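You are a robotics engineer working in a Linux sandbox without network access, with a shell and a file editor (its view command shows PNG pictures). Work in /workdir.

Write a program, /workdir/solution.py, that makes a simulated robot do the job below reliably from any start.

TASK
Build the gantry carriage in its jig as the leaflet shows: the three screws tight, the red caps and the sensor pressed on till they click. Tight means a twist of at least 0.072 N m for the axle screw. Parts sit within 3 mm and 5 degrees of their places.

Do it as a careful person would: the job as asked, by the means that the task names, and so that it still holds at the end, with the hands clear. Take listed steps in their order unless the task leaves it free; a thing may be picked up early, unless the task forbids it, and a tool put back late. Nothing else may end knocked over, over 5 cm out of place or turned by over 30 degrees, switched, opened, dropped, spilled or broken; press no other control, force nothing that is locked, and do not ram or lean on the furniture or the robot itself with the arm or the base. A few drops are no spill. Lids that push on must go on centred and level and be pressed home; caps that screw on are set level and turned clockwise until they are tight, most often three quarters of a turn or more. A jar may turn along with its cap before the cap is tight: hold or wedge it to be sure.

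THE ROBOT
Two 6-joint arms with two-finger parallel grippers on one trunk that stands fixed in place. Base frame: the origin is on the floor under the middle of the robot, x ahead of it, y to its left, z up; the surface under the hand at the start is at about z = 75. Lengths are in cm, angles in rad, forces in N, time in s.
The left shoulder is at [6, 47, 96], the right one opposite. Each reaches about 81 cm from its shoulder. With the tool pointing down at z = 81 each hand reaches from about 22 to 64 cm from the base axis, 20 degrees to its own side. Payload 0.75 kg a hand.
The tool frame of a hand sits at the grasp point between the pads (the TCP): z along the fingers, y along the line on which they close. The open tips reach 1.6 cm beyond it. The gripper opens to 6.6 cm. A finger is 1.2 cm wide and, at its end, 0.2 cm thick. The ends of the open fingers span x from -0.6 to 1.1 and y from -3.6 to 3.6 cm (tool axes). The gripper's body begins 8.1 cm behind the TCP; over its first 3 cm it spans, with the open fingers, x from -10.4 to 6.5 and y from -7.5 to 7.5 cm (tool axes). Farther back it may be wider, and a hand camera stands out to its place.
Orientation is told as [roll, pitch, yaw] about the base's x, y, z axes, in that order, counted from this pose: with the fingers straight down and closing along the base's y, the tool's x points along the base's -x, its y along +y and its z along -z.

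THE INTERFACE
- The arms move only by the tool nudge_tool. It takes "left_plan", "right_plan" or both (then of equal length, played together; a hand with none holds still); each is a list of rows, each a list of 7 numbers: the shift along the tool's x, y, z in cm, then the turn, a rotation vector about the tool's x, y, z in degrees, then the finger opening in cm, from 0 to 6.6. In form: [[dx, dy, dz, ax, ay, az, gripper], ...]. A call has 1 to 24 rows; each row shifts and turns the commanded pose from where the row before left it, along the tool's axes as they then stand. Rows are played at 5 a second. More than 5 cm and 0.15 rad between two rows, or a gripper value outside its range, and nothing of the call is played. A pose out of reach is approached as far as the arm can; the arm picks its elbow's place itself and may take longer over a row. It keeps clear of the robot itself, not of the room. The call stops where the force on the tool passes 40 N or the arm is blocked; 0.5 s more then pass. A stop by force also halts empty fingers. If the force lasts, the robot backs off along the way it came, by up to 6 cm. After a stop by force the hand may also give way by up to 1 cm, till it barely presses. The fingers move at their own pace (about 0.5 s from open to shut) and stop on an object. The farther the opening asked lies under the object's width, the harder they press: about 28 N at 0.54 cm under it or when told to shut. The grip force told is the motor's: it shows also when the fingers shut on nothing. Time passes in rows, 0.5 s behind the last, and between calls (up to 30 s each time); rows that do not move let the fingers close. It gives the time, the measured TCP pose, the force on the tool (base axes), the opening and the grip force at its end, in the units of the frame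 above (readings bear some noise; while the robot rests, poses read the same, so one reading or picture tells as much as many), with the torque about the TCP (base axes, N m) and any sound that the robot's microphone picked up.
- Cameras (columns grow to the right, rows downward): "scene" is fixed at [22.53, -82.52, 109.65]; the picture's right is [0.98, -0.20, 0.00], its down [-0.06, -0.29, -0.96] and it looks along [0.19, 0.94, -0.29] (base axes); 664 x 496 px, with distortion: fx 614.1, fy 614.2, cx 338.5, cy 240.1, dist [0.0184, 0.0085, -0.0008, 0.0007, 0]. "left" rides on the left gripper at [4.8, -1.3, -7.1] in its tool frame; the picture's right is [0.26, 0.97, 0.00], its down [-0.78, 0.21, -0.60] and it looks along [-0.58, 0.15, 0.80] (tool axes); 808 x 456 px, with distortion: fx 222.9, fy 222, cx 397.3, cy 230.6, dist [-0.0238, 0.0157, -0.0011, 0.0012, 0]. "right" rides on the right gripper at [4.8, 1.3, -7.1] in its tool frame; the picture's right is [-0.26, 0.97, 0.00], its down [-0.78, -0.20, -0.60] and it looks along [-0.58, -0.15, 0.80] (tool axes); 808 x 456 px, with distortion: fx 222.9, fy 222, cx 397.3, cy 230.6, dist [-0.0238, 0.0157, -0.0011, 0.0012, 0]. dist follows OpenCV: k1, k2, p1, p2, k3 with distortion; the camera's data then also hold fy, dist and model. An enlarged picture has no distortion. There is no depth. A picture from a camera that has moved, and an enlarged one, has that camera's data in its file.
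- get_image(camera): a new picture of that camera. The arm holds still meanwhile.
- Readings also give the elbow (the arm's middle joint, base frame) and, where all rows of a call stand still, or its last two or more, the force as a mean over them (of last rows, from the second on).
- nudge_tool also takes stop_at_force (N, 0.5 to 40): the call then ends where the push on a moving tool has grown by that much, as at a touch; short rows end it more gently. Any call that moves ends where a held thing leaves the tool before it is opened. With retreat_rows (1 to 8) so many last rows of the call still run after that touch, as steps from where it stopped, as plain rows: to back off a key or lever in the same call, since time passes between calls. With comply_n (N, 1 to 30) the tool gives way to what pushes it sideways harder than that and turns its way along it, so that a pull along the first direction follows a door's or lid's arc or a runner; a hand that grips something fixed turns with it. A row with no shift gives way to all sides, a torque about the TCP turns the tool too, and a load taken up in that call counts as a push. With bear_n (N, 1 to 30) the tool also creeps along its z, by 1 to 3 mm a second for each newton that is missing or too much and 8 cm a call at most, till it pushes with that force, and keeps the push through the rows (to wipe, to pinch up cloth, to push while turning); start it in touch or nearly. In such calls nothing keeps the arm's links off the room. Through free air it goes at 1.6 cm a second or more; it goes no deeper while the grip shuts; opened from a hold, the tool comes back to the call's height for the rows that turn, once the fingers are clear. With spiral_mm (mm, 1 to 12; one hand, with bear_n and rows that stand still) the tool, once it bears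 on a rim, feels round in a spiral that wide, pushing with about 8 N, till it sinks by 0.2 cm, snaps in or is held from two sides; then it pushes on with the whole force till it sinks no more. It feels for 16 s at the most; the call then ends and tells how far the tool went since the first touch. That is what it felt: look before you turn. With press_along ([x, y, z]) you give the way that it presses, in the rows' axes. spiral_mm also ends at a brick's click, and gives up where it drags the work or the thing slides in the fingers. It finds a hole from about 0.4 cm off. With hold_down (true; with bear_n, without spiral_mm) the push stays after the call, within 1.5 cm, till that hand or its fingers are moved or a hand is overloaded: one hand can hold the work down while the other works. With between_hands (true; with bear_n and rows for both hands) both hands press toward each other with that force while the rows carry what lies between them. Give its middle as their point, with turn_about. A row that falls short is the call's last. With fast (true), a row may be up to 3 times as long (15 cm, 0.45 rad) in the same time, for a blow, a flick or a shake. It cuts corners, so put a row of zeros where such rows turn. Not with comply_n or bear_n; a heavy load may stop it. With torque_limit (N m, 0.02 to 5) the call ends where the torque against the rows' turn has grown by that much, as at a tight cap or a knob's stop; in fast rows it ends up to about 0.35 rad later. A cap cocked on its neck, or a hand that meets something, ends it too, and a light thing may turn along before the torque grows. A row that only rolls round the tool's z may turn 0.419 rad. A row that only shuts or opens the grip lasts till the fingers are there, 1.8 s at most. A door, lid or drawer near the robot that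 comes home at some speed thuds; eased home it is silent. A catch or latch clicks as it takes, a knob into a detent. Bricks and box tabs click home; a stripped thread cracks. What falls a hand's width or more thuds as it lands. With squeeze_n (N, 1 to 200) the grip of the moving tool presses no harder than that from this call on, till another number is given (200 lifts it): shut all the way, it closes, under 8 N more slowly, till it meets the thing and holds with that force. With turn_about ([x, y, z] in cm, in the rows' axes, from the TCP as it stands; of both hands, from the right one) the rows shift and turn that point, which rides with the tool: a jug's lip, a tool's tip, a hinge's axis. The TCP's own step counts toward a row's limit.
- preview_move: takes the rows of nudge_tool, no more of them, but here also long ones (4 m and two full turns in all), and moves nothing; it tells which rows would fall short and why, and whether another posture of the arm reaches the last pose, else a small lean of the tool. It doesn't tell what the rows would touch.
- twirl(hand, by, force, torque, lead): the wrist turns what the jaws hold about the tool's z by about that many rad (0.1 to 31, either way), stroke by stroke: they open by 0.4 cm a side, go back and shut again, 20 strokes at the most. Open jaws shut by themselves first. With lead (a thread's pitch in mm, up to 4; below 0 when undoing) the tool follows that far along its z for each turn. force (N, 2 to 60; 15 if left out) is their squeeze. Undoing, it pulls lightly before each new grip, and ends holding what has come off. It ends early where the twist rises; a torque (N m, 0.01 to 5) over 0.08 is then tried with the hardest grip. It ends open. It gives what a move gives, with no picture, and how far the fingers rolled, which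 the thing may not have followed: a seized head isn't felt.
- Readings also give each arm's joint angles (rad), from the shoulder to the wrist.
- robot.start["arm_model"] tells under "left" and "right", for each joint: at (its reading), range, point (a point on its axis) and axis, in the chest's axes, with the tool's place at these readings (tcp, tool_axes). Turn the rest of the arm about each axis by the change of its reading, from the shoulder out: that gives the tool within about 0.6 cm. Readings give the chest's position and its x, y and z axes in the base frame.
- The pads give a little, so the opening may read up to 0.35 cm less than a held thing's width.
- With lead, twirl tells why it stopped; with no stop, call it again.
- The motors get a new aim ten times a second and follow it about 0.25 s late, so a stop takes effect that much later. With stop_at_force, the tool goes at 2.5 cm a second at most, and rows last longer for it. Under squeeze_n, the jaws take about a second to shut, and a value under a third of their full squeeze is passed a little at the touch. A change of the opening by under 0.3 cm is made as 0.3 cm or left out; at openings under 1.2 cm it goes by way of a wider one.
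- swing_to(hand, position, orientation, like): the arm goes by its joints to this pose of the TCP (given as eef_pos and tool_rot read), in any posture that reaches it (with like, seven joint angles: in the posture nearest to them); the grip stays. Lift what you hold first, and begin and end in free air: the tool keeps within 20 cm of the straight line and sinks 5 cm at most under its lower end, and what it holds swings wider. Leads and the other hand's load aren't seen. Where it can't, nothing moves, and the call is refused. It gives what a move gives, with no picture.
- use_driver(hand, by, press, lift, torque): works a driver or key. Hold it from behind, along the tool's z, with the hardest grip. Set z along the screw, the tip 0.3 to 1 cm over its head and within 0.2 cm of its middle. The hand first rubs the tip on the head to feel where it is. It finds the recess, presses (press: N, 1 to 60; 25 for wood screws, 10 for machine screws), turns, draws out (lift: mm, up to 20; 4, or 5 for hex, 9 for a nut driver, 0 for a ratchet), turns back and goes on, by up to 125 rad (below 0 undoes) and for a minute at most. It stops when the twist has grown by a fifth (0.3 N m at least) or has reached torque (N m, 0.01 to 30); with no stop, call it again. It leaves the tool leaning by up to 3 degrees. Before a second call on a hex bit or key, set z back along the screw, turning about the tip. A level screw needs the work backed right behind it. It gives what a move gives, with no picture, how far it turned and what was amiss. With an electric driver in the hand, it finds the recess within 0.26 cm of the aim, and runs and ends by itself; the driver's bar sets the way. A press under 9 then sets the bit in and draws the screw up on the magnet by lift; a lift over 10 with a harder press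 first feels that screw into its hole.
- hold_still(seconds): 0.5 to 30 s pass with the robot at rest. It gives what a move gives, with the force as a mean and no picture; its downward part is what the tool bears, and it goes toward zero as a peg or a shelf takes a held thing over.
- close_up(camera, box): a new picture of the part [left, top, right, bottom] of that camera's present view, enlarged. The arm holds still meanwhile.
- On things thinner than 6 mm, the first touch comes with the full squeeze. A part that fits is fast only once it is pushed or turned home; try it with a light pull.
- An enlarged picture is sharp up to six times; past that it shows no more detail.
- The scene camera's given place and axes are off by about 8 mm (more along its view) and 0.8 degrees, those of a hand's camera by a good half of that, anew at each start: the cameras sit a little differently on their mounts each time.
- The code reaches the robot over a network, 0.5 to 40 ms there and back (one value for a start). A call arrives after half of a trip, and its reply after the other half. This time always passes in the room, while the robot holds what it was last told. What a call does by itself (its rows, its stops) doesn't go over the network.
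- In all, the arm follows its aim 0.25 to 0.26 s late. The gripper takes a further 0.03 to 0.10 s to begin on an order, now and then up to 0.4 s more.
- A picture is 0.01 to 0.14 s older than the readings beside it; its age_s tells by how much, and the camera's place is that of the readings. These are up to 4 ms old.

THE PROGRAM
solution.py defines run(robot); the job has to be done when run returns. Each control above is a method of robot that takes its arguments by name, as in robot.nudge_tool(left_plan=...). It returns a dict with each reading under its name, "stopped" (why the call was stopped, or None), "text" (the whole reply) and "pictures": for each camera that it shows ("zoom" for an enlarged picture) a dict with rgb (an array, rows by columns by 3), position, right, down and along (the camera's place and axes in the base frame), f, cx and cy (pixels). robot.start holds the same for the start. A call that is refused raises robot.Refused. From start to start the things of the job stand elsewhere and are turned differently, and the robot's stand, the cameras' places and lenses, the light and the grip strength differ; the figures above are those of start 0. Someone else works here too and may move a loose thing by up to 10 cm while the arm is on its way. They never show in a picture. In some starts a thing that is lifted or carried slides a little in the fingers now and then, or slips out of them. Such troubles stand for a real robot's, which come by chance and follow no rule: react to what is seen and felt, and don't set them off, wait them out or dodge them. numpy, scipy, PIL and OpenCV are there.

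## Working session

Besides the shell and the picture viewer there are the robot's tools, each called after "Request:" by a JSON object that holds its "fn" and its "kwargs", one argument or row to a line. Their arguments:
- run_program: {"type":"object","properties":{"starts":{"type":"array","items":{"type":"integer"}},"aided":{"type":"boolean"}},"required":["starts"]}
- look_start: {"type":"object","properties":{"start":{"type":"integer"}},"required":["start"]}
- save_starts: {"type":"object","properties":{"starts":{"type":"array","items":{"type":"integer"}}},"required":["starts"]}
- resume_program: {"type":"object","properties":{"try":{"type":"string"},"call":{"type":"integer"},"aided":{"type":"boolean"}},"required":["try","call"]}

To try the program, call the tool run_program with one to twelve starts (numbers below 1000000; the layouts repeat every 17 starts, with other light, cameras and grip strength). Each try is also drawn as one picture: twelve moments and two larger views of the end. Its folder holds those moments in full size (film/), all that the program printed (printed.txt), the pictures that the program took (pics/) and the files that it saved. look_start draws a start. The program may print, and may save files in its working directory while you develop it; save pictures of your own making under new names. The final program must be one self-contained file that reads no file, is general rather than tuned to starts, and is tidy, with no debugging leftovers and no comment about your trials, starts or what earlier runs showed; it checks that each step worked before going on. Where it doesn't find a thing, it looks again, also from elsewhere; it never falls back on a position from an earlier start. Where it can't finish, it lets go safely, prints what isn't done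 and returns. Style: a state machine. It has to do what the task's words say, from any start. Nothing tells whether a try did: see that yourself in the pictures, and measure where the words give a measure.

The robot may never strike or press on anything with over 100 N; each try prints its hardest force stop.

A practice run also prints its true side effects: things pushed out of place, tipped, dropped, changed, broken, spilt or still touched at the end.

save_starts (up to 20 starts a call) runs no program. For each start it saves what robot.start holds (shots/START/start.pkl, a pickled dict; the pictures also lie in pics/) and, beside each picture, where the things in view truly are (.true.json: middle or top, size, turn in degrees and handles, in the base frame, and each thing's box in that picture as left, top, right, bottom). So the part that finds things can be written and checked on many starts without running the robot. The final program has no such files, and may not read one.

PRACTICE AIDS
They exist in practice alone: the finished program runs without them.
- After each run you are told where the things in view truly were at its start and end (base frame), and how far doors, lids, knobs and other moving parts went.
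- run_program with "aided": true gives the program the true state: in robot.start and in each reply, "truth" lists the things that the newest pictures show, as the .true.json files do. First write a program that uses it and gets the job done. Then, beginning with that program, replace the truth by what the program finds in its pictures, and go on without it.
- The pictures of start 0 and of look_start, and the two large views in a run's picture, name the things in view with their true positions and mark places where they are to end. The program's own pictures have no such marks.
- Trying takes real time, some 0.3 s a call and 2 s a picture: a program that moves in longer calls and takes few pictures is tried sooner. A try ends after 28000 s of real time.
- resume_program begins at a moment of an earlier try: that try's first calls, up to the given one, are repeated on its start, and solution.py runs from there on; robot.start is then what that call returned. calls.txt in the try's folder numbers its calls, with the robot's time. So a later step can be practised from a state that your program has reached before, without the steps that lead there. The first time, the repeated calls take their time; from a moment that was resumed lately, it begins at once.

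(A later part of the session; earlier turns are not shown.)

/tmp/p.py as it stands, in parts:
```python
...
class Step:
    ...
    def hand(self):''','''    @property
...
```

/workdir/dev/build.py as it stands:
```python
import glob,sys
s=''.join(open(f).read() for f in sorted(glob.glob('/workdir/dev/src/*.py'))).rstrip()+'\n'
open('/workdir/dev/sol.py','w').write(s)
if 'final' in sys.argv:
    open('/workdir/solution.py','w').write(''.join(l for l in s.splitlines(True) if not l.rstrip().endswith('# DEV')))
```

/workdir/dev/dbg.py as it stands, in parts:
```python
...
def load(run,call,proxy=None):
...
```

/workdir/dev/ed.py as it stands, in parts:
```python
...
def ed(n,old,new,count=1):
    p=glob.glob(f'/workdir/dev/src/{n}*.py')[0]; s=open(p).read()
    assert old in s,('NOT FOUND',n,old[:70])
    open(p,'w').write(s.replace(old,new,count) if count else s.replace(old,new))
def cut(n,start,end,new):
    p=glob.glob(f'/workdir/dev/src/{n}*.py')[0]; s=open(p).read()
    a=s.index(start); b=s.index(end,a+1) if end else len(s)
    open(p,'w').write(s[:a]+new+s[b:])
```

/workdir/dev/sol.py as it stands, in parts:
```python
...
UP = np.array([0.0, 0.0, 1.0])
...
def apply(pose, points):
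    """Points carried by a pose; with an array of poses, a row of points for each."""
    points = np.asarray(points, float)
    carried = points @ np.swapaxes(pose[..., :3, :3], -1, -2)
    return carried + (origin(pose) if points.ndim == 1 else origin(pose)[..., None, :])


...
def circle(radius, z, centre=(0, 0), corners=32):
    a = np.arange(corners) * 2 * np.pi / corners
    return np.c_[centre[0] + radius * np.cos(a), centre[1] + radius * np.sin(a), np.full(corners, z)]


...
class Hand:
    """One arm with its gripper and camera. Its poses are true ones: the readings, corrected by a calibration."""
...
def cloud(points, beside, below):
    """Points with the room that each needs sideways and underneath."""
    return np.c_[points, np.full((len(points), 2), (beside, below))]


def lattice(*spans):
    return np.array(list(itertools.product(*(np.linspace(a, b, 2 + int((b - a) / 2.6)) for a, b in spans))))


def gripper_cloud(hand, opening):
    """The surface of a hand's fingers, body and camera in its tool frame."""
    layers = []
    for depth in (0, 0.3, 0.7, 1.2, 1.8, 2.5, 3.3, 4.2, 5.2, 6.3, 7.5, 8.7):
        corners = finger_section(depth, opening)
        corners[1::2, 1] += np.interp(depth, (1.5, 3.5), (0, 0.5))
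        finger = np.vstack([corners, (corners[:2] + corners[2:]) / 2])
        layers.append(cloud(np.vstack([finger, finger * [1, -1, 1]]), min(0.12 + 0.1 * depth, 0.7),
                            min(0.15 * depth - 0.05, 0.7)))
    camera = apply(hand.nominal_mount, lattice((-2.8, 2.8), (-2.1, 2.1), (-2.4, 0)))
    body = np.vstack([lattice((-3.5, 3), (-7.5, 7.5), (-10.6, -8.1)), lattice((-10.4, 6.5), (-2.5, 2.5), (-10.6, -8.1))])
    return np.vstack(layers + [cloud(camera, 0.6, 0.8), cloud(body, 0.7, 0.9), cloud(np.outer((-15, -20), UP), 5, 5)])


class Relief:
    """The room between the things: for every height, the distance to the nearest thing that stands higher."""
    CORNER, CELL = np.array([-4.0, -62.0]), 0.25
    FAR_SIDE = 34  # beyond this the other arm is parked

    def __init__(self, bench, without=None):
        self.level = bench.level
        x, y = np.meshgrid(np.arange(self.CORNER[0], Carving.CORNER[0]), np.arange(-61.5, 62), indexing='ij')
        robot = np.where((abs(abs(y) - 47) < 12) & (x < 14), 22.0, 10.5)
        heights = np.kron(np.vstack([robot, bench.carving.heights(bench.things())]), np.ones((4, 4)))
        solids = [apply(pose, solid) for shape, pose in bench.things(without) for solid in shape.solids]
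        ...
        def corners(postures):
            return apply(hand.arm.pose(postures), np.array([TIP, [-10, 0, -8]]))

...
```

```bash
cd /workdir/dev/src; cat 30_pictures.py 75_wrench.py; cat 50_calibration.py
```

```text
# --------------------------------------------------------------------------------------- pictures

@dataclass
class Match:
    """Where a shape was found in a picture, the share of its edges that showed, and the fit's covariance."""
    pose: np.ndarray
    score: float
    covariance: np.ndarray = None


class Picture:
    """A picture of a hand's camera, placed in the room by that hand's present calibration."""

    def __init__(self, hand, data):
        self.hand, self.joints, self.opening = hand, hand.joints, hand.opening
        self.data = data
        self.rgb = cv2.GaussianBlur(data['rgb'].astype(np.float32), (0, 0), 0.8)
        self.size = np.array(self.rgb.shape[1::-1])
        self.focal = np.array([data['f'], data.get('fy', data['f'])], float)
        self.centre = np.array([data['cx'], data['cy']], float)
        self.distortion = np.array(data.get('dist', np.zeros(5)), float)
        self.calibration = None

    @property
    def tool(self):
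        if self.calibration is not self.hand.calibration:
            self.calibration = self.hand.calibration
            self.tool_pose = self.hand.true_pose(self.joints)
        return self.tool_pose

    @property
    def camera(self):
        return self.tool @ self.hand.mount()

    def pixels(self, points):
        local = apply(invert(self.camera), points)
        x, y = np.moveaxis(local[..., :2] / np.maximum(local[..., 2:], 0.01), -1, 0)
        k1, k2, p1, p2, _ = self.distortion
        r2 = np.minimum(x * x + y * y, 6)
        gain = 1 + k1 * r2 + k2 * r2 * r2
        return np.stack([x * gain + 2 * p1 * x * y + p2 * (r2 + 2 * x * x),
                         y * gain + 2 * p2 * x * y + p1 * (r2 + 2 * y * y)], -1) * self.focal + self.centre

    def on_level(self, pixels, z):
        """Where the rays of these pixels meet the level z."""
        lens = np.array([[self.focal[0], 0, self.centre[0]], [0, self.focal[1], self.centre[1]], [0, 0, 1]])
        flat = cv2.undistortPoints(np.asarray(pixels, float).reshape(-1, 1, 2), lens, self.distortion)[:, 0]
        rays = np.c_[flat, np.ones(len(flat))] @ self.camera[:3, :3].T
        eye = origin(self.camera)
        return eye + rays * ((z - eye[2]) / np.minimum(rays[:, 2], -1e-3))[:, None]

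    def contains(self, pixels, border=4):
        return ((pixels >= border) & (pixels < self.size - border)).all(-1)

    def sample(self, image, pixels):
        return cv2.remap(image, pixels.astype(np.float32), None, cv2.INTER_LINEAR, borderMode=cv2.BORDER_REPLICATE)

    def screens(self, margin=0.15):
        """The hand's own fingers, as things that hide edges."""
        return [(fingers(self.opening), self.tool, margin)]

    def silhouette(self, things, grow=0):
        """The mask of these shapes, each given with its pose."""
        mask = np.zeros(self.rgb.shape[:2], np.uint8)
        for shape, pose, *_ in things:
            for solid in shape.solids:
                corners = self.pixels(apply(pose, solid))
                if self.contains(corners, -200).any():
                    cv2.fillConvexPoly(mask, cv2.convexHull(np.clip(corners, -2e4, 2e4).round().astype(np.int32)), 1)
        return cv2.dilate(mask, np.ones((2 * grow + 1,) * 2, np.uint8)) > 0

    @cached_property
    def own_fingers(self):
        return self.silhouette(self.screens(), 6).astype(np.uint8)

    @cached_property
    def tint(self):
        """Red and blue against green, as logarithms."""
        logs = np.log(self.rgb + 6)
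        return logs[..., [0, 2]] - logs[..., [1]]

    @cached_property
    def strangeness(self):
        """How far each pixel is from showing the green mat: above 1 it shows something else."""
        green = (self.tint[..., 0] < -0.25) & (abs(self.tint[..., 1] + 0.25) < 0.25)
        if green.sum() < 500:
            return np.full(green.shape, 2, np.float32)
        return np.maximum(norm(self.tint - np.median(self.tint[green], 0), axis=2) / 0.2,
                          0.3 * np.median(self.rgb[green, 1]) / (self.rgb[..., 1] + 1))

    def slide_onto(self, shape, pose, play, glossy=False):
        """Slides a shape over the bench, by so many cm at most, to cover best what is not mat.

        Of a glossy shape only the top counts, for its sides mirror the mat. Returns the slide, and the shares of the
        shape and of its surroundings that then show as mat.
        """
        eye, solids = origin(self.camera), [apply(pose, solid) for solid in shape.solids]
        green = -0.75 - 5 * self.tint[..., 0] if glossy else 1.5 - self.strangeness
        for points in solids if glossy else ():
            points[:, 2] = points[:, 2].max()
        level, cell = solids[0][:, 2].mean(), min(0.05 + 0.01 * np.ptp(shape.points), 0.2)
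        shadows = [(eye + (points - eye) * (level - eye[2]) / np.minimum(points[:, 2:] - eye[2], 0.3 * (level - eye[2])))[:, :2]
                   for points in solids]
        corner, reach = np.vstack(shadows).min(0) - 6 * cell, int(play / cell)
        inside = np.zeros((np.ptp(np.vstack(shadows), axis=0) / cell + 13).astype(int), np.float32)
        for shadow in shadows:
            cv2.fillConvexPoly(inside, cv2.convexHull((16 * (shadow - corner)[:, ::-1] / cell).astype(np.int32)), 1, 8, 4)
        around = cv2.dilate(inside, cv2.getStructuringElement(cv2.MORPH_ELLIPSE, (11, 11))) - inside
        grid = corner + cell * (np.moveaxis(np.indices(np.add(inside.shape, 2 * reach)), 0, -1) - reach)
        pixels = self.pixels(np.insert(grid, 2, level, axis=2))
        shown = (self.contains(pixels, 1) & ~self.sample(self.own_fingers, pixels).astype(bool)).astype(np.float32)
        mat = shown * np.clip(self.sample(green, pixels), 0, 1)
        slides = cell * (np.moveaxis(np.indices((2 * reach + 1,) * 2), 0, -1) - reach)
        votes = cv2.matchTemplate(shown / 2 - mat, inside / inside.sum() - around / around.sum(), cv2.TM_CCORR)
        best = np.unravel_index((votes - 0.02 * norm(slides, axis=2)).argmax(), votes.shape)
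        shares = (cv2.matchTemplate(mat, region, cv2.TM_CCORR)[best] / region.sum() for region in (inside, around))
        return np.r_[slides[best], 0], *shares

    def blobs(self, level, known):
        """The things on the mat outside the known mask, each with its outline on the bench and its colour's name."""
        mask = cv2.morphologyEx((self.strangeness > 1).astype(np.uint8), cv2.MORPH_CLOSE, np.ones((3, 3))) & ~known
        _, labels, boxes, _ = cv2.connectedComponentsWithStats(mask)
        for label, (left, top, width, height, area) in enumerate(boxes[1:], 1):
            if area >= 6 and self.contains(np.array([[left, top], [left + width, top + height]]), 2).all():
                rows, columns = np.nonzero(labels[top:top + height, left:left + width] == label)
                outline = cv2.convexHull(np.c_[columns + left, rows + top].astype(np.int32))[:, 0]
                yield self.on_level(outline, level), self.colour_name((rows + top, columns + left))

    def colour_name(self, region):
        """The colour of what is not mat in a region of the picture."""
        colours = self.rgb[region][self.strangeness[region] > 1]
        if not len(colours):
            return None
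        red, green, blue = colours.mean(0)
        tests = dict(red=red > 1.4 * green, blue=blue > 1.6 * red and blue > 1.15 * green, yellow=red > 1.3 * blue,
                     black=np.percentile(colours, 75) < 0.45 * np.median(self.rgb[self.strangeness < 1, 1]), grey=True)
        return next(name for name, passed in tests.items() if passed)

    def edge_points(self, shape, pose, screens):
        """Visible edge points of a shape, with their pixels, outward normals in the picture and colours."""
        eye = origin(self.camera)
        points, along, outward, colours = shape.visible_edges(apply(invert(pose), eye), 4 / self.focal[0])
        pixels = self.pixels(apply(pose, points))
        keep = self.contains(pixels)
        for screen, where, margin in screens:
            keep[keep] = ~screen.hides(apply(invert(where), eye), apply(invert(where) @ pose, points[keep]), margin)
        along, outward = (self.pixels(apply(pose, points + 1e-3 * d)) - pixels for d in (along, outward))
        normals = along[:, ::-1] * [1, -1] / (norm(along, axis=1)[:, None] + 1e-12)
        normals *= np.sign((normals * outward).sum(1))[:, None]
        return points[keep], pixels[keep], normals[keep], colours[keep]

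    def edge_strength(self, pixels, normals, colours, reach):
        """The fitting colour step along each normal, from -reach to +reach pixels."""
        offsets = np.arange(-reach - 1, reach + 2)
        profile = self.sample(self.rgb, pixels[:, None] + offsets[:, None] * normals[:, None])
        step = (profile[:, :-2] - profile[:, 2:]) / 2
        return np.where(colours.any(1)[:, None], (step * colours[:, None]).sum(2), norm(step, axis=2) / 2)

    def nearest_edges(self, pixels, normals, colours, reach):
        """The pixel of the best edge along each normal, and how far it can be trusted."""
        strength = self.edge_strength(pixels, normals, colours, reach)
        offsets = np.arange(1 - reach, reach)
        before, at, after = strength[:, :-2], strength[:, 1:-1], strength[:, 2:]
        peaks = np.maximum(at, 0) * ((at >= before) & (at > after))
        best = np.arange(len(pixels)), (np.sqrt(peaks) * np.exp(-0.8 * (offsets / reach) ** 2)).argmax(1)
        fine = 0.5 * (before - after)[best] / np.minimum((before - 2 * at + after)[best], -1e-6)
        offset = offsets[best[1]] + np.clip(fine, -0.5, 0.5)
        return pixels + offset[:, None] * normals, np.clip((peaks[best] - 2) / 6, 0, 1)

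    def best_slide(self, pixels, normals, colours, slide):
        """The shift of all edge points together, up to so many pixels, that meets most edges."""
        reach = int(1.5 * slide) + 1
        strength = np.sqrt(np.maximum(self.edge_strength(pixels, normals, colours, reach), 0))
        strength = cv2.blur(strength.astype(np.float32), (5, 1))
        steps = np.arange(-slide, slide + 1, max(1, slide // 15))
        shifts = np.stack(np.meshgrid(steps, steps), -1).reshape(-1, 2)
        votes = strength[np.arange(len(pixels)), (shifts @ normals.T).round().astype(int) + reach].mean(1)
        return shifts[votes.argmax()], votes.max()

    def match(self, shape, guess, sigma, screens=(), pivot=None, reach=12, slide=0):
        """Fits a shape to the edges. Sigma tells how far the guess may be off, in the pivot's frame."""
        pivot = guess if pivot is None else pivot
        inside, prior = invert(pivot) @ guess, np.diag(sigma ** -2.0)
        twist, pose = np.zeros(6), guess

        def step(points, normals, misses, weights):
            local = apply(from_twist(twist) @ inside, points)
            moves = [np.cross(axis, local - twist[3:]) for axis in np.eye(3)] + [0 * local + axis for axis in np.eye(3)]
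            pixels = self.pixels(apply(pivot, local + 1e-4 * np.array([0 * local] + moves)))
            slopes = 1e4 * ((pixels[1:] - pixels[0]) * normals).sum(2)
            covariance = invert((slopes * weights) @ slopes.T + prior)
            return covariance @ (slopes @ (weights * misses) - prior @ twist), covariance

        blur = shape.blur * self.focal[0] / norm(origin(guess) - origin(self.camera))
        for span in [0] * bool(slide) + [max(round(reach * k), 3, int(2 + blur)) for k in (1, 1, 0.67, 0.5, 0.33, 0, 0)]:
            points, pixels, normals, colours = self.edge_points(shape, pose, screens)
            if len(points) < 10:
                return Match(guess, 0.0)
            if span:
                targets, trust = self.nearest_edges(pixels, normals, colours, span)
            else:
                targets, trust = pixels + self.best_slide(pixels, normals, colours, slide)[0], 1
            for width in (1.2 * span, 0.8 * span, 0.55 * span) if span else (None,):
                misses = ((targets - self.pixels(apply(pose, points))) * normals).sum(1)
                weights = 0.15 if width is None else np.maximum(1 - (misses / width) ** 2, 0) ** 2 * (3 / width) ** 2
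                change, covariance = step(points, normals, misses, trust * weights * min(1, 60 / len(points)))
                twist = twist + change
                pose = pivot @ from_twist(twist) @ inside
        return Match(pose, float(((abs(misses) < 1 + blur) & (trust > 0.2)).mean()), covariance)

    def best_match(self, shape, guesses, sigma, **options):
        return max((self.match(shape, guess, sigma, **options) for guess in guesses), key=lambda match: match.score)

    def match_screw(self, guesses, screens=()):
        """Fits a screw that lies on the mat. It mirrors the mat, save where it throws the view upward."""
        middle = self.pixels(apply(guesses[0], SCREW.middle))
        scale = 25 * norm(origin(guesses[0]) - origin(self.camera)) / self.focal[0]  # window pixels per pixel
        window = middle + (np.stack(np.meshgrid(np.arange(100), np.arange(100)), -1) - 50) / scale
        shown = 1 - self.sample(self.silhouette(screens, 3).astype(np.float32), window)
        seen = cv2.GaussianBlur(self.sample(np.clip(self.strangeness - 0.5, 0, 1), window), (0, 0), 1.2) * shown
        normals = np.cross(SCREW_FACETS[:, 2] - SCREW_FACETS[:, 0], SCREW_FACETS[:, 3] - SCREW_FACETS[:, 1])
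        normals /= norm(normals, axis=1)[:, None]
        recess = SCREW_FACETS[:, :, 2].min(1) > 1.6

        def difference(pose):
            view = SCREW.middle - apply(invert(pose), origin(self.camera))
            facing = normals @ view / norm(view)
            rising = (view / norm(view) - 2 * facing[:, None] * normals) @ pose[2, :3]
            shade = np.where(recess, 1, np.clip(0.5 + 2 * rising, 0, 1))
            corners = (16 * (100 + 2 * scale * (self.pixels(apply(pose, SCREW_FACETS)) - middle))).astype(np.int32)
            drawn = np.zeros((200, 200), np.float32)
            for k in np.flatnonzero(facing < 0)[::1 if view[2] < 0 else -1]:
                cv2.fillConvexPoly(drawn, corners[k], float(shade[k]), cv2.LINE_8, 4)
            drawn = cv2.GaussianBlur(drawn, (0, 0), 2.4)[::2, ::2] * shown
            return ((drawn - seen) ** 2).sum() / ((drawn ** 2).sum() + (seen ** 2).sum() + 1e-6)

        def moved(guess, move):
            pivot = shift(apply(guess, SCREW.middle))
            return pivot @ shift([move[0], move[1], 0]) @ turn(2, move[2]) @ invert(pivot) @ guess

        matches = []
        for guess in sorted(guesses, key=difference)[:3]:
            fit = minimize(lambda move: difference(moved(guess, move)), np.zeros(3), method='Nelder-Mead',
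                           options=dict(initial_simplex=0.2 * np.eye(4, 3), xatol=0.005, fatol=0.001))
            matches.append(Match(moved(guess, fit.x), 1 - 1.5 * fit.fun))
        return max(matches, key=lambda match: match.score)


# --------------------------------------------------------------------------------- turning screws

TIGHT = 0.072  # N m
THREAD_PITCH, SCREW_TRAVEL, HEAD_HEIGHT = 0.08, 0.5, 0.48


class Wrench:
    """A hand that stands over a screw and turns it by rolling its wrist. Heights count from the top of the plate."""
    OPENING, ROLL_STEP = 1.6, 0.1
    AXIS = np.array([0.15, 0.0, TIP[2]])  # where the screw's axis passes between the fingertips

    def __init__(self, hands, relief, hole):
        """Takes the most upright stance over the hole that leaves room for long strokes."""
        stances = []
        for hand, lean in itertools.product(hands, deg(np.arange(0, 25, 1.5))):
            tool = moved_to(pointing(heading(hole - hand.arm.shoulder), lean), hole + 0.15 * UP) @ shift(-TIP[2] * UP)
            postures = np.tile(hand.arm.solve(tool), (55, 1))
            postures[:, 5] = hand.arm.sign * self.ROLL_STEP * np.arange(-27, 28)
            strain = hand.arm.strain(postures[27])
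            if np.isfinite(strain + hand.arm.strain(hand.arm.solve(lifted(tool, 3.0)))):
                runs, count = ndimage.label(relief.room(hand, postures, gripper_cloud(hand, self.OPENING), -0.1) > -0.3)
                stances += [(strain + 25 * lean + 60 / run.sum(), hand, postures[run])
                            for run in (runs == k for k in range(1, count + 1)) if run.sum() > 9]
        if not stances:
            raise Trouble('no hand has room to turn the screw')
        _, self.hand, postures = min(stances, key=lambda stance: stance[0])
        self.attitudes = moved_to(self.hand.arm.pose(postures), np.zeros(3))
        self.hole, self.drags = hole, []

    def tool(self, attitude, height, point=AXIS):
        return moved_to(attitude, self.hole + height * UP) @ shift(-point)

    def overlook(self, height, share):
        """A pose so high over the screw, at this share of a stroke."""
        return self.tool(self.attitudes[int(share * len(self.attitudes))], height)

    def wind_back(self, tool):
        """Rolls the free hand to where a stroke begins, and notes what its wrist's own friction takes."""
        hand = self.hand
        angle = hand.arm.sign * (hand.arm.solve(tool)[5] - hand.posture[5])
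        if hand.spin(angle):
            hand.anchor(0.5)
        elif abs(angle) > 0.2:
            self.drags.append(np.sign(angle) * hand.twist)

    def pinch_stroke(self, gap):
        """Turns the head, which is still so far from its seat, between the fingertips.

        Returns the angle, and whether the screw was felt to reach its seat.
        """
        hand, span = self.hand, self.ROLL_STEP * (len(self.attitudes) - 1)
        lowest = apply(self.attitudes, fingers(0.8, 0.02).points - self.AXIS)[..., 2].min()
        tool = self.tool(self.attitudes[0], max(gap - 0.15, 0) + 0.03 - lowest)
        hand.grip = self.OPENING
        self.wind_back(tool)
        hand.settle(lifted(tool, max(-hand.miss(tool, self.AXIS)[5] - 0.5, 0)), self.AXIS, 0.25, 1.0, tries=2, push=0)
        hand.settle(tool, self.AXIS, across=0.15, height=0.08, push=0)
        hand.set_fingers(0.0)
        print('    pinch gap %.2f' % gap, 10 * hand.miss(tool, self.AXIS)[3:], hand.opening, '%.1f' % span)  # DEV
        start, stopped = hand.joints[5], 'the head was missed'
        if 0.6 < hand.opening < 1.0:
            hand.bear(-1.5 * UP)
            stopped = hand.spin(span, **(dict(torque_limit=TIGHT / 2) if gap < 0.15 else {}))
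        angle = abs(hand.joints[5] - start)
        print('      twist %.2f angle %.1f' % (hand.twist, angle), hand.opening, 10 * (apply(hand.pose, self.AXIS) - apply(tool, self.AXIS)))  # DEV
        hand.grip = self.OPENING
        hand.rest()
        if stopped:
            hand.anchor(0.6)
        return angle, 'torque' in stopped

    def bearing_stroke(self):
        """Bears on the seated head with the ends of both fingers and turns them. Returns the twist that it took.

        The fingers stay a little apart, so that they rub on the rim of the head and keep out of its recess.
        """
        hand, point = self.hand, np.array([0.2, 0.0, TIP[2]])
        level = min(self.attitudes[3:-3], key=lambda attitude: abs(attitude[2, 1]))
        tool = self.tool(level @ turn(2, -0.25), HEAD_HEIGHT, point)
        hand.rise(max(hand.miss(tool, point)[5] + 0.8, 0.1))
        self.wind_back(tool)
        hand.grip = 0.55
        hand.follow([hand.arm.solve(lifted(tool, 0.8))], push=0)
        hand.settle(lifted(tool, 0.2), point, across=0.05, height=0.1, tries=8, push=0)
        hand.step_towards(lifted(tool, -0.05), point, push=2)
        hand.bear(23 * tool[:3, 2])
        before = hand.miss(tool, point)[3:]
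        stopped = hand.spin(0.5, step=0.04, torque_limit=1.25 * TIGHT)
        twist = 1.25 * TIGHT if 'torque' in stopped else hand.twist - np.mean(self.drags or 0.08)
        after = hand.miss(tool, point)[3:]
        print('    bearing twist %.3f drag %.3f' % (twist, np.mean(self.drags or 0.08)), 10 * before, 10 * after, hand.opening, hand.force)  # DEV
        hand.anchor()
        hand.anchor(0.9)
        on_head = max(abs(before[2]), abs(after[2])) < 0.25 and norm(after[:2]) < 0.35 and norm(after - before) < 0.2
        return twist if on_head else None


# ------------------------------------------------------------------------------------ calibration

def spot_jig(picture, level):
    """The jig's match in a picture that shows the whole of its purple plate, or None."""
    red, green, blue = np.moveaxis(picture.rgb + 4, 2, 0)
    purple = cv2.morphologyEx(((blue > 1.35 * green) & (red > 1.1 * green)).astype(np.uint8), cv2.MORPH_CLOSE, np.ones((5, 5)))
    for outline in sorted(cv2.findContours(purple, cv2.RETR_EXTERNAL, cv2.CHAIN_APPROX_NONE)[0], key=len)[::-1][:6]:
        centre, size, angle = cv2.minAreaRect(picture.on_level(outline[:, 0], level + BASE_TOP)[:, :2].astype(np.float32))
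        if abs(np.sort(size) - (11, 13)).max() < 2:
            guesses = shift([*centre, level]) @ turn(2, deg(angle + np.arange(4) * 90))
            match = picture.best_match(JIG, guesses, spread(4, 1.5), screens=picture.screens(), reach=10)
            if match.score > 0.7:
                return match
    return None


class Calibration:
    """Finds the joint offsets, the sag and the camera mounts that make all sightings of the jig agree."""
    READING_NOISE = spread(0.1, 0.05)

    def __init__(self, hands):
        self.hands, self.sightings = hands, []
        self.jig = self.first_jig = None

    def add(self, picture, match, of_jig=True):
        """Notes a match of the jig, or else of the hand's own fingers."""
        covariance = match.covariance + np.diag((self.READING_NOISE * (1 if of_jig else 0.3)) ** 2)
        self.sightings.append((picture.hand, picture.joints, picture.hand.arm.load(picture.joints), of_jig,
                               invert(match.pose) @ picture.camera, invert(np.linalg.cholesky(covariance))))
        if of_jig and self.jig is None:
            self.jig = self.first_jig = shift([*origin(match.pose)[:2], BENCH_TOP]) @ turn(2, heading(match.pose[:3, 0]))

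    def count(self, hand, of_jig):
        return sum(sighting[0] is hand and sighting[3] == of_jig for sighting in self.sightings)

    def solve(self):
        groups = [[np.array(column) for column in zip(*(s[1:] for s in self.sightings if s[0] is hand))]
                  for hand in self.hands]
        scale = np.r_[Hand.CALIBRATION_SPREAD, Hand.CALIBRATION_SPREAD, spread((0.05, 0.05, 10), (10, 10, 0.15))]

        def misfits(unknowns):
            *calibrations, move = np.split(unknowns * scale, [18, 36])
            result = [unknowns]
            for hand, calibration, group in zip(self.hands, calibrations, groups):
                if group:
                    joints, loads, of_jig, cameras, weights = group
                    tools = hand.arm.pose(joints + calibration[:6] + calibration[6:12] * loads)
                    things = np.where(of_jig[:, None, None], self.first_jig @ from_twist(move), tools)
                    errors = to_twist(cameras @ invert(tools @ hand.mount(calibration)) @ things)
                    result.append((weights @ errors[..., None]).ravel())
            return np.concatenate(result)

        start = np.r_[self.hands[0].calibration, self.hands[1].calibration, np.zeros(6)] / scale
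        fit = least_squares(misfits, start, loss='soft_l1', f_scale=2.5)
        self.hands[0].calibration, self.hands[1].calibration, move = np.split(fit.x * scale, [18, 36])
        self.jig = self.first_jig @ shift(move[3:]) @ turn(2, move[2])
        return fit.fun[len(scale):]
```

```bash
cd /workdir/dev; cat ed.py; cat t7.py t23.py t25.py; cat rs; cat st.py st2.py; cat mock.py
```

```text
# tiny patch helper: ed('20', old, new)
import glob
def ed(n,old,new,count=1):
    p=glob.glob(f'/workdir/dev/src/{n}*.py')[0]; s=open(p).read()
    assert old in s,('NOT FOUND',n,old[:70])
    open(p,'w').write(s.replace(old,new,count) if count else s.replace(old,new))
def cut(n,start,end,new):
    p=glob.glob(f'/workdir/dev/src/{n}*.py')[0]; s=open(p).read()
    a=s.index(start); b=s.index(end,a+1) if end else len(s)
    open(p,'w').write(s[:a]+new+s[b:])
# offline planning check on surveyed benches: whole sequence
from dbg import *
import sol
sol.print=lambda *a:None
for run in sys.argv[1:]:
    M=pickle.load(open(f'/workdir/runs/{run}/marks.pkl','rb')) ; D=pickle.load(open(f'/workdir/runs/{run}/data.pkl','rb'))
    from off import Run,KN
    R=Run(run); hands=list(R.H.values())
    B=Bench(D['jig']); B.parts=[Part(KN[n],p) for n,p in D['parts']]
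    for i,p in enumerate(R.L):
        if np.any(p['data'].get('dist',0)) and p['cal'].any(): P=R.pic(i); B.follow(P); B.carving.add(P,P.silhouette(B.things(jig_slide=B.jig_slide),4))
    for h in hands: h.calibration=np.zeros(18); h.joints=parked(h)
    out=''; t0=time.time()
    for s in leaflet():
        seat=(B.jig@shift(4.5*UP) if s.on_plate else B.jig)@s.place; nm=s.kind.name.split()[-1][:2]
        if s.gap is not None:
            if s.gap:
                hole=origin(seat)+0.6*UP; part=min(B.parts,key=lambda p:norm(p.middle-hole))
                try: w=Wrench(hands,Relief(B,part),hole); out+=' [%s %d %.0f]'%(w.hand.name[0],len(w.attitudes),np.degrees(angle_between(w.attitudes[0,:3,2],-UP)))
                except Trouble as e: out+=' [NO STANCE]'
            continue
        out+=' '+nm+':'
        for hop in range(4):
            if not B.loose(s.kind): out+='NONE'; break
            for relay in (0,1):
                m=min((plan_move(hands,Relief(B,p),p,seat,s.lead_in,relay) for p in B.loose(s.kind)),key=lambda m:m.cost)
                if m.cost<RELAY_COST+2: break
            if not np.isfinite(m.cost): out+='INF%s'%[p.middle[:2].round().tolist() for p in B.loose(s.kind)]; m.part.pose=seat; m.part.fitted=True; break
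            h=m.hand; out+='%s%.0f'%(h.name[0],m.cost)
            try:
                rel=Relief(B,m.part); c=gripper_cloud(h,m.grasp.width+GAP); h.joints=parked(h)
                for T in (lifted(m.source@m.grasp.pose,HOVER),lifted(m.target@m.grasp.pose,s.lead_in+1.5 if m.final else HOVER)):
                    q=h.arm.solve(T); rel.route(h,q,c); h.joints=q
            except Trouble as e: out+='(NOWAY)'
            m.part.pose=m.target; m.part.fitted=m.final
            if m.final:
                if s.kind.clicks:
                    try: hh,o,g=pressing_grasp(hands,Relief(B,m.part),s.kind,m.part.pose); out+='{%s%.0f}'%(hh.name[0],np.degrees(angle_between(g[:3,2],-UP)))
                    except Trouble: out+='{NOPRESS}'
                break
    print(run,out,'%.0fs'%(time.time()-t0),flush=True)
from dbg import *
import sol
from why import why
sol.print=lambda *a:None
from off import Run,KN
def bench(run):
    D=pickle.load(open(f'/workdir/runs/{run}/data.pkl','rb'))
    R=Run(run); hands=list(R.H.values())
    B=Bench(D['jig']); B.parts=[Part(KN[n],p) for n,p in D['parts']]
    for i,p in enumerate(R.L):
        if np.any(p['data'].get('dist',0)) and p['cal'].any(): P=R.pic(i); B.follow(P); B.carving.add(P,P.silhouette(B.things(jig_slide=B.jig_slide),4))
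    for h in hands: h.calibration=np.zeros(18); h.joints=parked(h)
    return hands,B
if __name__=='__main__':
  hands,B=bench(sys.argv[1])
  s=B.loose(SENSOR)[0]; print(s.pose)
  why(hands,Relief(B,s),SENSOR,s.pose)
  for st in leaflet():
    seat=(B.jig@shift(4.5*UP) if st.on_plate else B.jig)@st.place
    if st.gap is None:
        if st.kind is SENSOR: break
        p=(B.loose(st.kind) or [Part(st.kind,seat)])[0]; p.pose=seat; p.fitted=True
  why(hands,Relief(B,s),SENSOR,seat,n=10)
  for h in hands:
    a=grasp_costs(h,Relief(B,s),SENSOR,seat,2.2,True).min(0); b=grasp_costs(h,Relief(B,s),SENSOR,s.pose,3).min(0)
    print(h.name); print(np.c_[np.arange(-120,121,10),a[:25],b[:25]].T)
from t23 import *
for a in sys.argv[1:]:
    run,*xy=a.split(':'); hands,B=bench(run); print(run,origin(B.jig))
    for c in xy:
        x,y=map(float,c.split(',')); s=min(B.loose(),key=lambda p:norm(p.middle[:2]-[x,y]))
        pose=lifted(s.pose,B.level-apply(s.pose,s.kind.shape.points)[:,2].min())
        for h in hands: why([h],Relief(B,s),s.kind,pose,n=3)
#!/bin/bash
# rs RUN CALL 'until-expression' 'statement run first'
cd /workdir; python3 dev/build.py
if [ "$1" = 0 ]; then R=None; else R="('$1',$2)"; fi
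cat > solution.py <<EOT
import sys; sys.path.insert(0,'/workdir/dev')
from dbg import *
def pre(A): ${4:-pass}
def run(robot): drive(robot,$R,until=lambda A:${3:-False},pre=pre)
EOT
# per-run digest: attempts per part, recoveries
import sys,re,glob
for d in sorted(glob.glob(f'/workdir/runs/{sys.argv[1]}_*')):
    out=''; step=''
    for l in open(d+'/log.txt'):
        m=re.match(r'(PLAN|TAKE_STANCE) call \d+ t (\S+) w \d+ (.*)',l)
        if m and m[3]!=step:
            step=m[3]; w=step.split(); out+=' '+(w[0][:2].upper() if w[0] in('starting','tightening') else [x for x in w if x in('spacer','wheel','plate','screw','idler','cap','sensor')][-1][:2])
        if m:=re.match(r'\s+attempts (\d+)',l): out+=m[1]
        if 'move' in l and 'False' in l: out+='r'
        if l.startswith('RECOVER'): out+='!'
        if l.startswith('SEARCH'): out+='?'
        if l.startswith('PRESS'): out+='p'
        if l.startswith('SHIFT'): out+='s'
        if 'pinch gap' in l: out+='.'
        if 'bearing twist' in l: out+='b'
    print(d.split('start')[1],'L%d'%(int(d.split('start')[1])%17),re.sub(r'([.b])\1{2,}',lambda m:m[1]+'x%d'%len(m[0]),out))
import sys,re,glob,collections,numpy as np
S=collections.defaultdict(list)
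for d in sorted(glob.glob(f'/workdir/runs/{sys.argv[1]}_*')):
    L=open(d+'/log.txt').read().splitlines(); st=''
    for i,l in enumerate(L):
        m=re.match(r'([A-Z_]+) call \d+ t (\S+) w \d+ ?(.*)',l)
        if m:
            st=m[1]
            if st=='PLAN': step=[x for x in m[3].split() if x in('spacer','wheel','plate','screw','idler','cap','sensor')][-1]
        if m:=re.match(r'\s+held (\S+) \[(.*?)\] \[(.*?)\]',l):
            sc=float(m[1]); p=np.array(m[2].split(),float); r=np.array(m[3].split(),float); S[step].append(sc)
            un=float(L[i+1].split()[1]) if 'unmoved' in L[i+1] else None
            if sc<0.6 or (un is not None and un<sc-0.25) or abs(p).max()>2.5: print(d[-3:],step,st,sc,p,r,un,L[i-1].strip())
        if 'slipped' in l or 'left the tool' in l: print(d[-3:],l[:100])
for k,v in S.items(): print(k,len(v),np.percentile(v,[0,5,25,50]).round(2))
# dry run of the state machine on a kinematic stand-in: catches plain programming errors
import sys,traceback
from t23 import *
import builtins
class Mock:
    class Refused(Exception): pass
    def __init__(s,start):
        s.start=start; s.pose={}; s.w={}; s.calls=0
        for n,side in(('left',1),('right',-1)):
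            s.pose[n]=shift([29,45*side,103])@pointing(0); s.w[n]=0.
    def reply(s,stopped=None,text=''):
        s.calls+=1; r=dict(text=text,stopped=stopped,time_s=0,pictures={k:s.start['pictures']['left'] for k in('left','right','zoom')})
        for n in s.pose:
            r[n+'_eef_pos']=origin(s.pose[n]); r[n+'_tool_rot']=Rotation.from_matrix((s.pose[n]@pointing(0))[:3,:3]).as_euler('xyz')
            r[n+'_width']=s.w[n]; r[n+'_contact_force']=np.zeros(3); r[n+'_ft_torque']=np.zeros(3)
        return r
    def swing_to(s,hand,position,orientation,like):
        assert np.isfinite(position).all()
        p=shift(position); p[:3,:3]=Rotation.from_euler('xyz',orientation).as_matrix(); s.pose[hand]=p@pointing(0); return s.reply()
    def nudge_tool(s,left_plan=None,right_plan=None,**k):
        n='left' if left_plan else 'right'; rows=left_plan or right_plan; assert len(rows)<=24 and np.isfinite(rows).all()
        for r in rows: s.pose[n]=s.pose[n]@from_twist(np.r_[deg(r[3:6]),r[:3]]); assert 0<=r[6]<=6.6
        g=rows[-1][6]; st=A.state.name
        if g==0 and st=='RUN_DOWN': g=0.77
        elif g==0 and A.move and st not in('PRESS','INSPECT'): g=A.move.grasp.width-0.12
        s.w[n]=g
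        return s.reply('torque' if 'torque_limit' in k else None,'click' if st=='PRESS' else '')
    def get_image(s,**k): return s.reply()
    close_up=get_image
for run in sys.argv[1:]:
    hands,B=bench(run); R=Mock(pickle.load(open(f'/workdir/shots/0/start.pkl','rb'))); A=Assembly(R); A.bench=B; A.state=State.NEXT_STEP
    Picture.__init__=dbg_init=__import__('dbg')._init
    Picture.match=lambda self,shape,guess,*a,**k: Match(guess,0.9)
    Picture.match_screw=lambda self,guesses,*a,**k: Match(guesses[0],0.9)
    Picture.slide_onto=lambda *a,**k:(np.zeros(3),0,1)
    Bench.scan=lambda *a:None; Friction.offset=lambda *a:np.zeros(6); Hand.COMPLIANCE=Hand.COMPLIANCE*0.01
    GAPS={}
    def head(self): k=self.step.name.split()[-2]; GAPS[k]=max(GAPS.get(k,0.57)-0.07,0); return GAPS[k]
    Assembly.sight_head=head
    sol.print=lambda *a: builtins.print(*a) if a[0][0]!=' ' or 'move' in a[0] else None
    for h in A.hands: h.read(R.reply()); h.anchor()
    t0=time.time(); seq=[]
    while A.state is not State.DONE: seq.append(A.state.name); A.advance()
    print(run,'left',len(A.steps),'calls',R.calls,'%.0fs'%(time.time()-t0),dict(Counter(seq)))
```

```bash
cd /workdir/dev; cat > t30.py <<'E'
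from dbg import *
sh=pickle.load(open('/workdir/runs/051_start29/sh.pkl','rb'))
st=pickle.load(open('/workdir/runs/051_start29/data.pkl','rb'))['start']
class R: start=st
h=Hand(R,'right'); out=[]
for pose,op,p in sh:
    im=np.ascontiguousarray(p['rgb'][...,::-1]); K=2
    im=cv2.resize(im,None,fx=K,fy=K,interpolation=cv2.INTER_CUBIC)
    pts=apply(pose,gripper_cloud(h,op)[:,:3])-p['position']
    x,y,z=(pts@np.array(p[k]) for k in('right','down','along'))
    u,v=K*(p['cx']+p['f']*x/z),K*(p['cy']+p['f']*y/z)
    for a,b in zip(u,v): cv2.circle(im,(int(a),int(b)),2,(0,0,255),-1)
    c=int(np.median(u)); im=cv2.copyMakeBorder(im,0,0,400,400,0)[:620,c:c+800]
    out.append(im)
cv2.imwrite('../v/a.png',np.vstack([np.hstack(out[:2]),np.hstack(out[2:])]))
E
python3 t30.py
```

```text
(no output)
```

View /workdir/v/a.png

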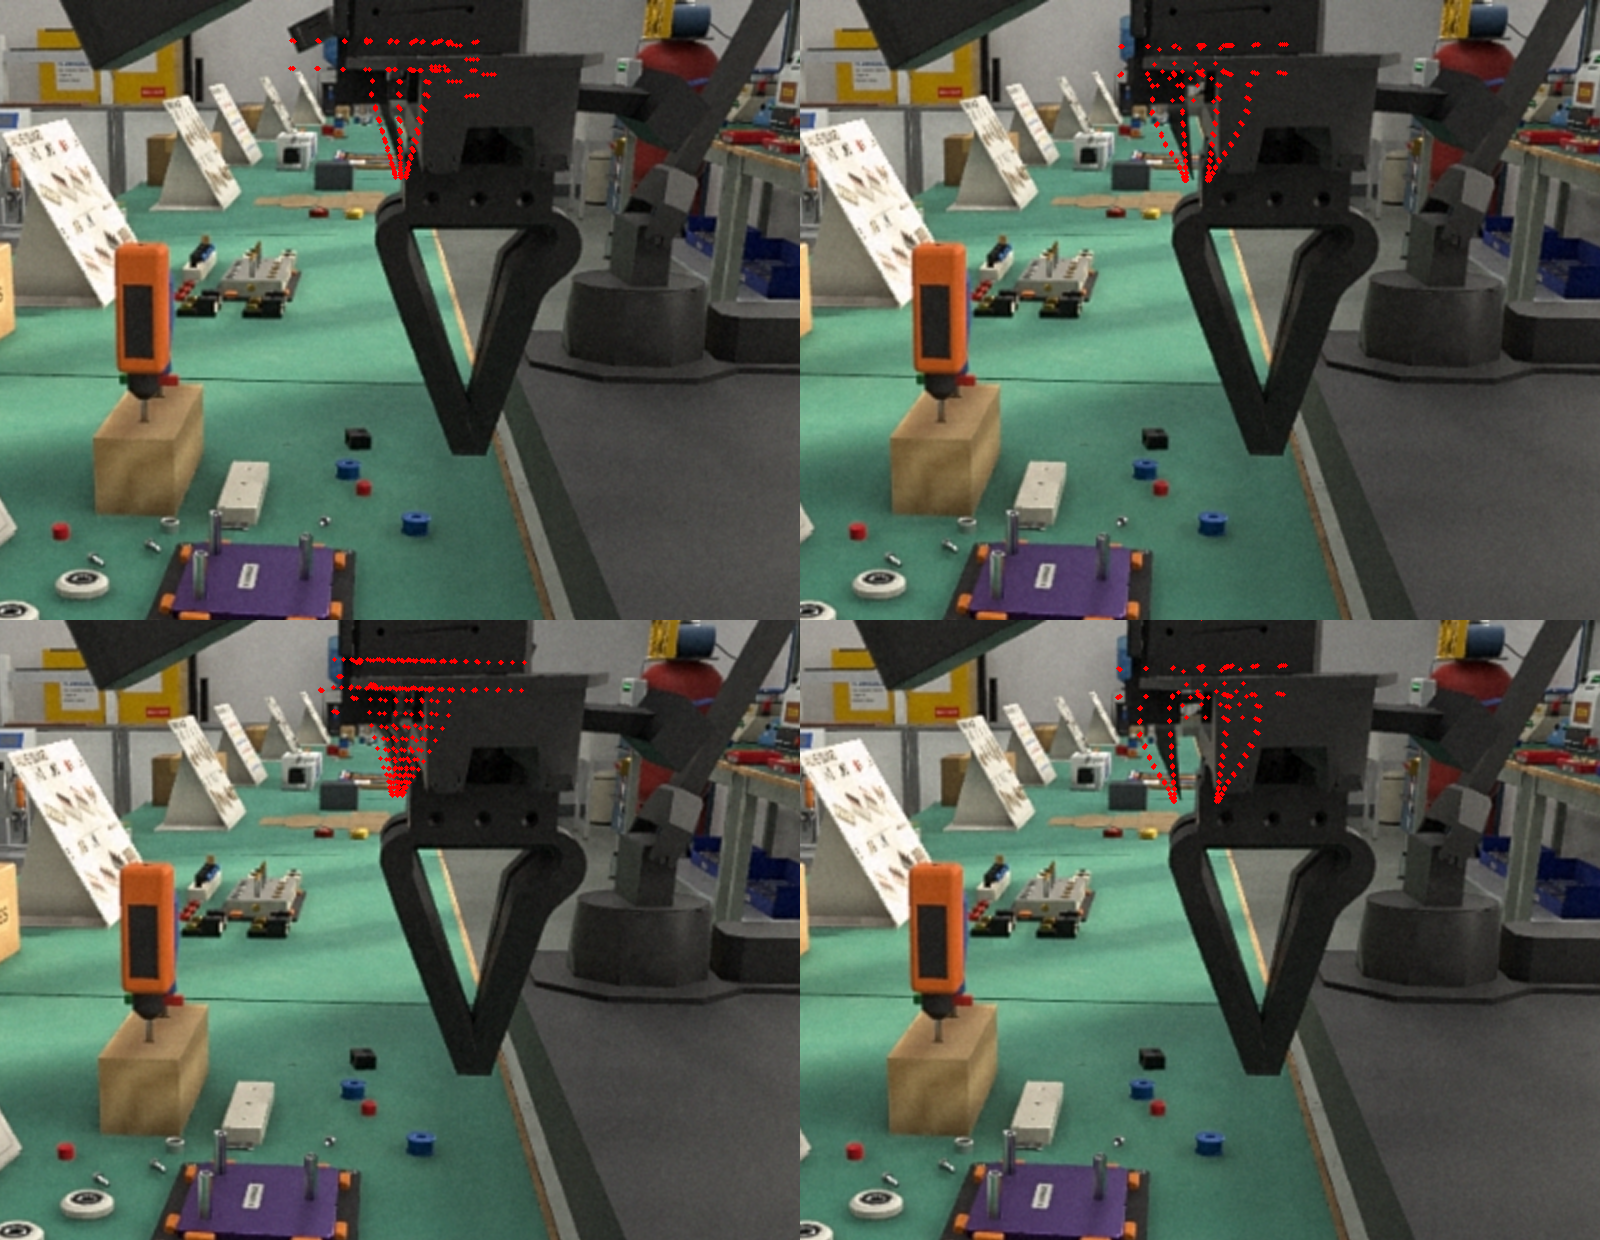

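```bash
cd /workdir/dev; sed -i 's/start29/start17/g; s/\[:620,c:c+800\]/[:620,c:c+800]/' t30.py; python3 t30.py; cat why.py
```

```text
from sol import *
from builtins import print
def why(hands,relief,kind,pose,rise=3,n=4):
    out=[]
    for hand in hands:
        tools=pose@kind.symmetries[:,None]@np.array([g.pose for g in kind.grasps])
        for s,g in zip(*np.nonzero((abs(tools[...,2,1])<0.52)&(tools[...,2,2]<-0.57))):
            T=tools[s,g]; q=hand.arm.solve(T); st=max(hand.arm.strain(q),hand.arm.strain(hand.arm.solve(shift(rise*UP)@T)))
            if not np.isfinite(st): continue
            c=gripper_cloud(hand,kind.grasps[g].width+GAP); P=apply(T,c[:,:3]); P2=P-c[:,4:]*UP
            r=relief.distance(P2)-c[:,3]; k=r.argmin()
            out.append((r[k]+0.01*(P2[k,2]-75),hand.name,g,round(float(st),1),round(np.degrees(angle_between(T[:3,2],-UP))),c[k,:3],P[k]))
    out.sort(key=lambda o:-o[0]); print(kind.name,origin(pose),len(out),'reachable')
    for o in out[:n]: print('   %.2f'%o[0],*o[1:])
```

View /workdir/v/a.png

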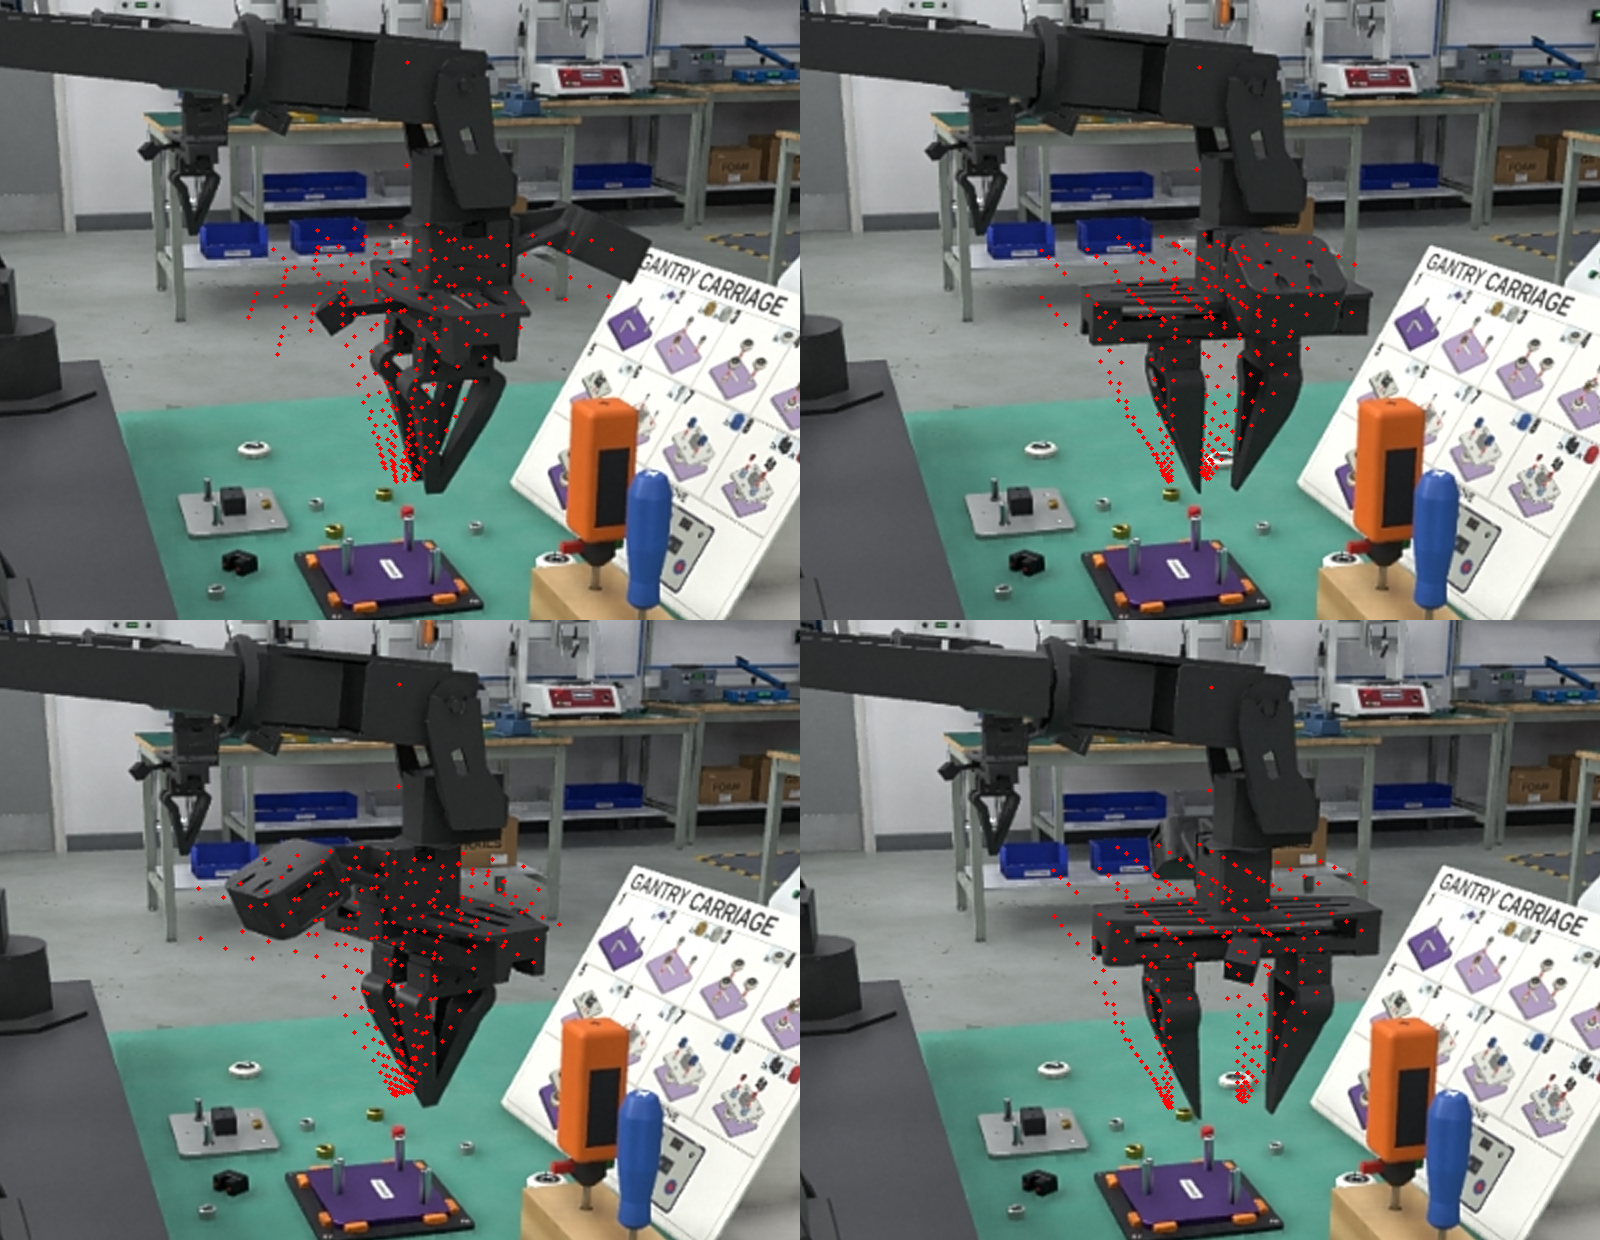

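```bash
cd /workdir/dev; cp -r src src_bak_051; python3 - <<'E'
from ed import *
ed('65',"        corners[1::2, 1] += np.interp(depth, (1.5, 3.5), (0, 0.5))\n","")
cut('65',"    camera = apply(hand.nominal_mount","\n\nclass Relief","""    camera = apply(hand.nominal_mount, lattice((-1.1, 1.1), (-1.1, 1.1), (-2.2, 0.3)))
    rail, tail = lattice((-3.3, 2.8), (-7.5, 7.5), (-10.6, -8.1)), lattice((-10.4, -5), (-2.2, 2.2), (-12, -9.6))
    return np.vstack(layers + [cloud(np.vstack([camera, rail, tail]), 0.7, 0.8), cloud(np.outer((-14, -17, -20), UP), 4, 4)])
""")
E
python3 build.py; sed -i "s/u,v=K\*(p\['cx'\]+p\['f'\]\*x\/z),K\*(p\['cy'\]+p\['f'\]\*y\/z)/u,v=31+K*(p['cx']+p['f']*x\/z),10+K*(p['cy']+p['f']*y\/z)/; s/\[:620,c:c+800\]/[100:520,c+150:c+650]/" t30.py; python3 t30.py
```

```text
(no output)
```

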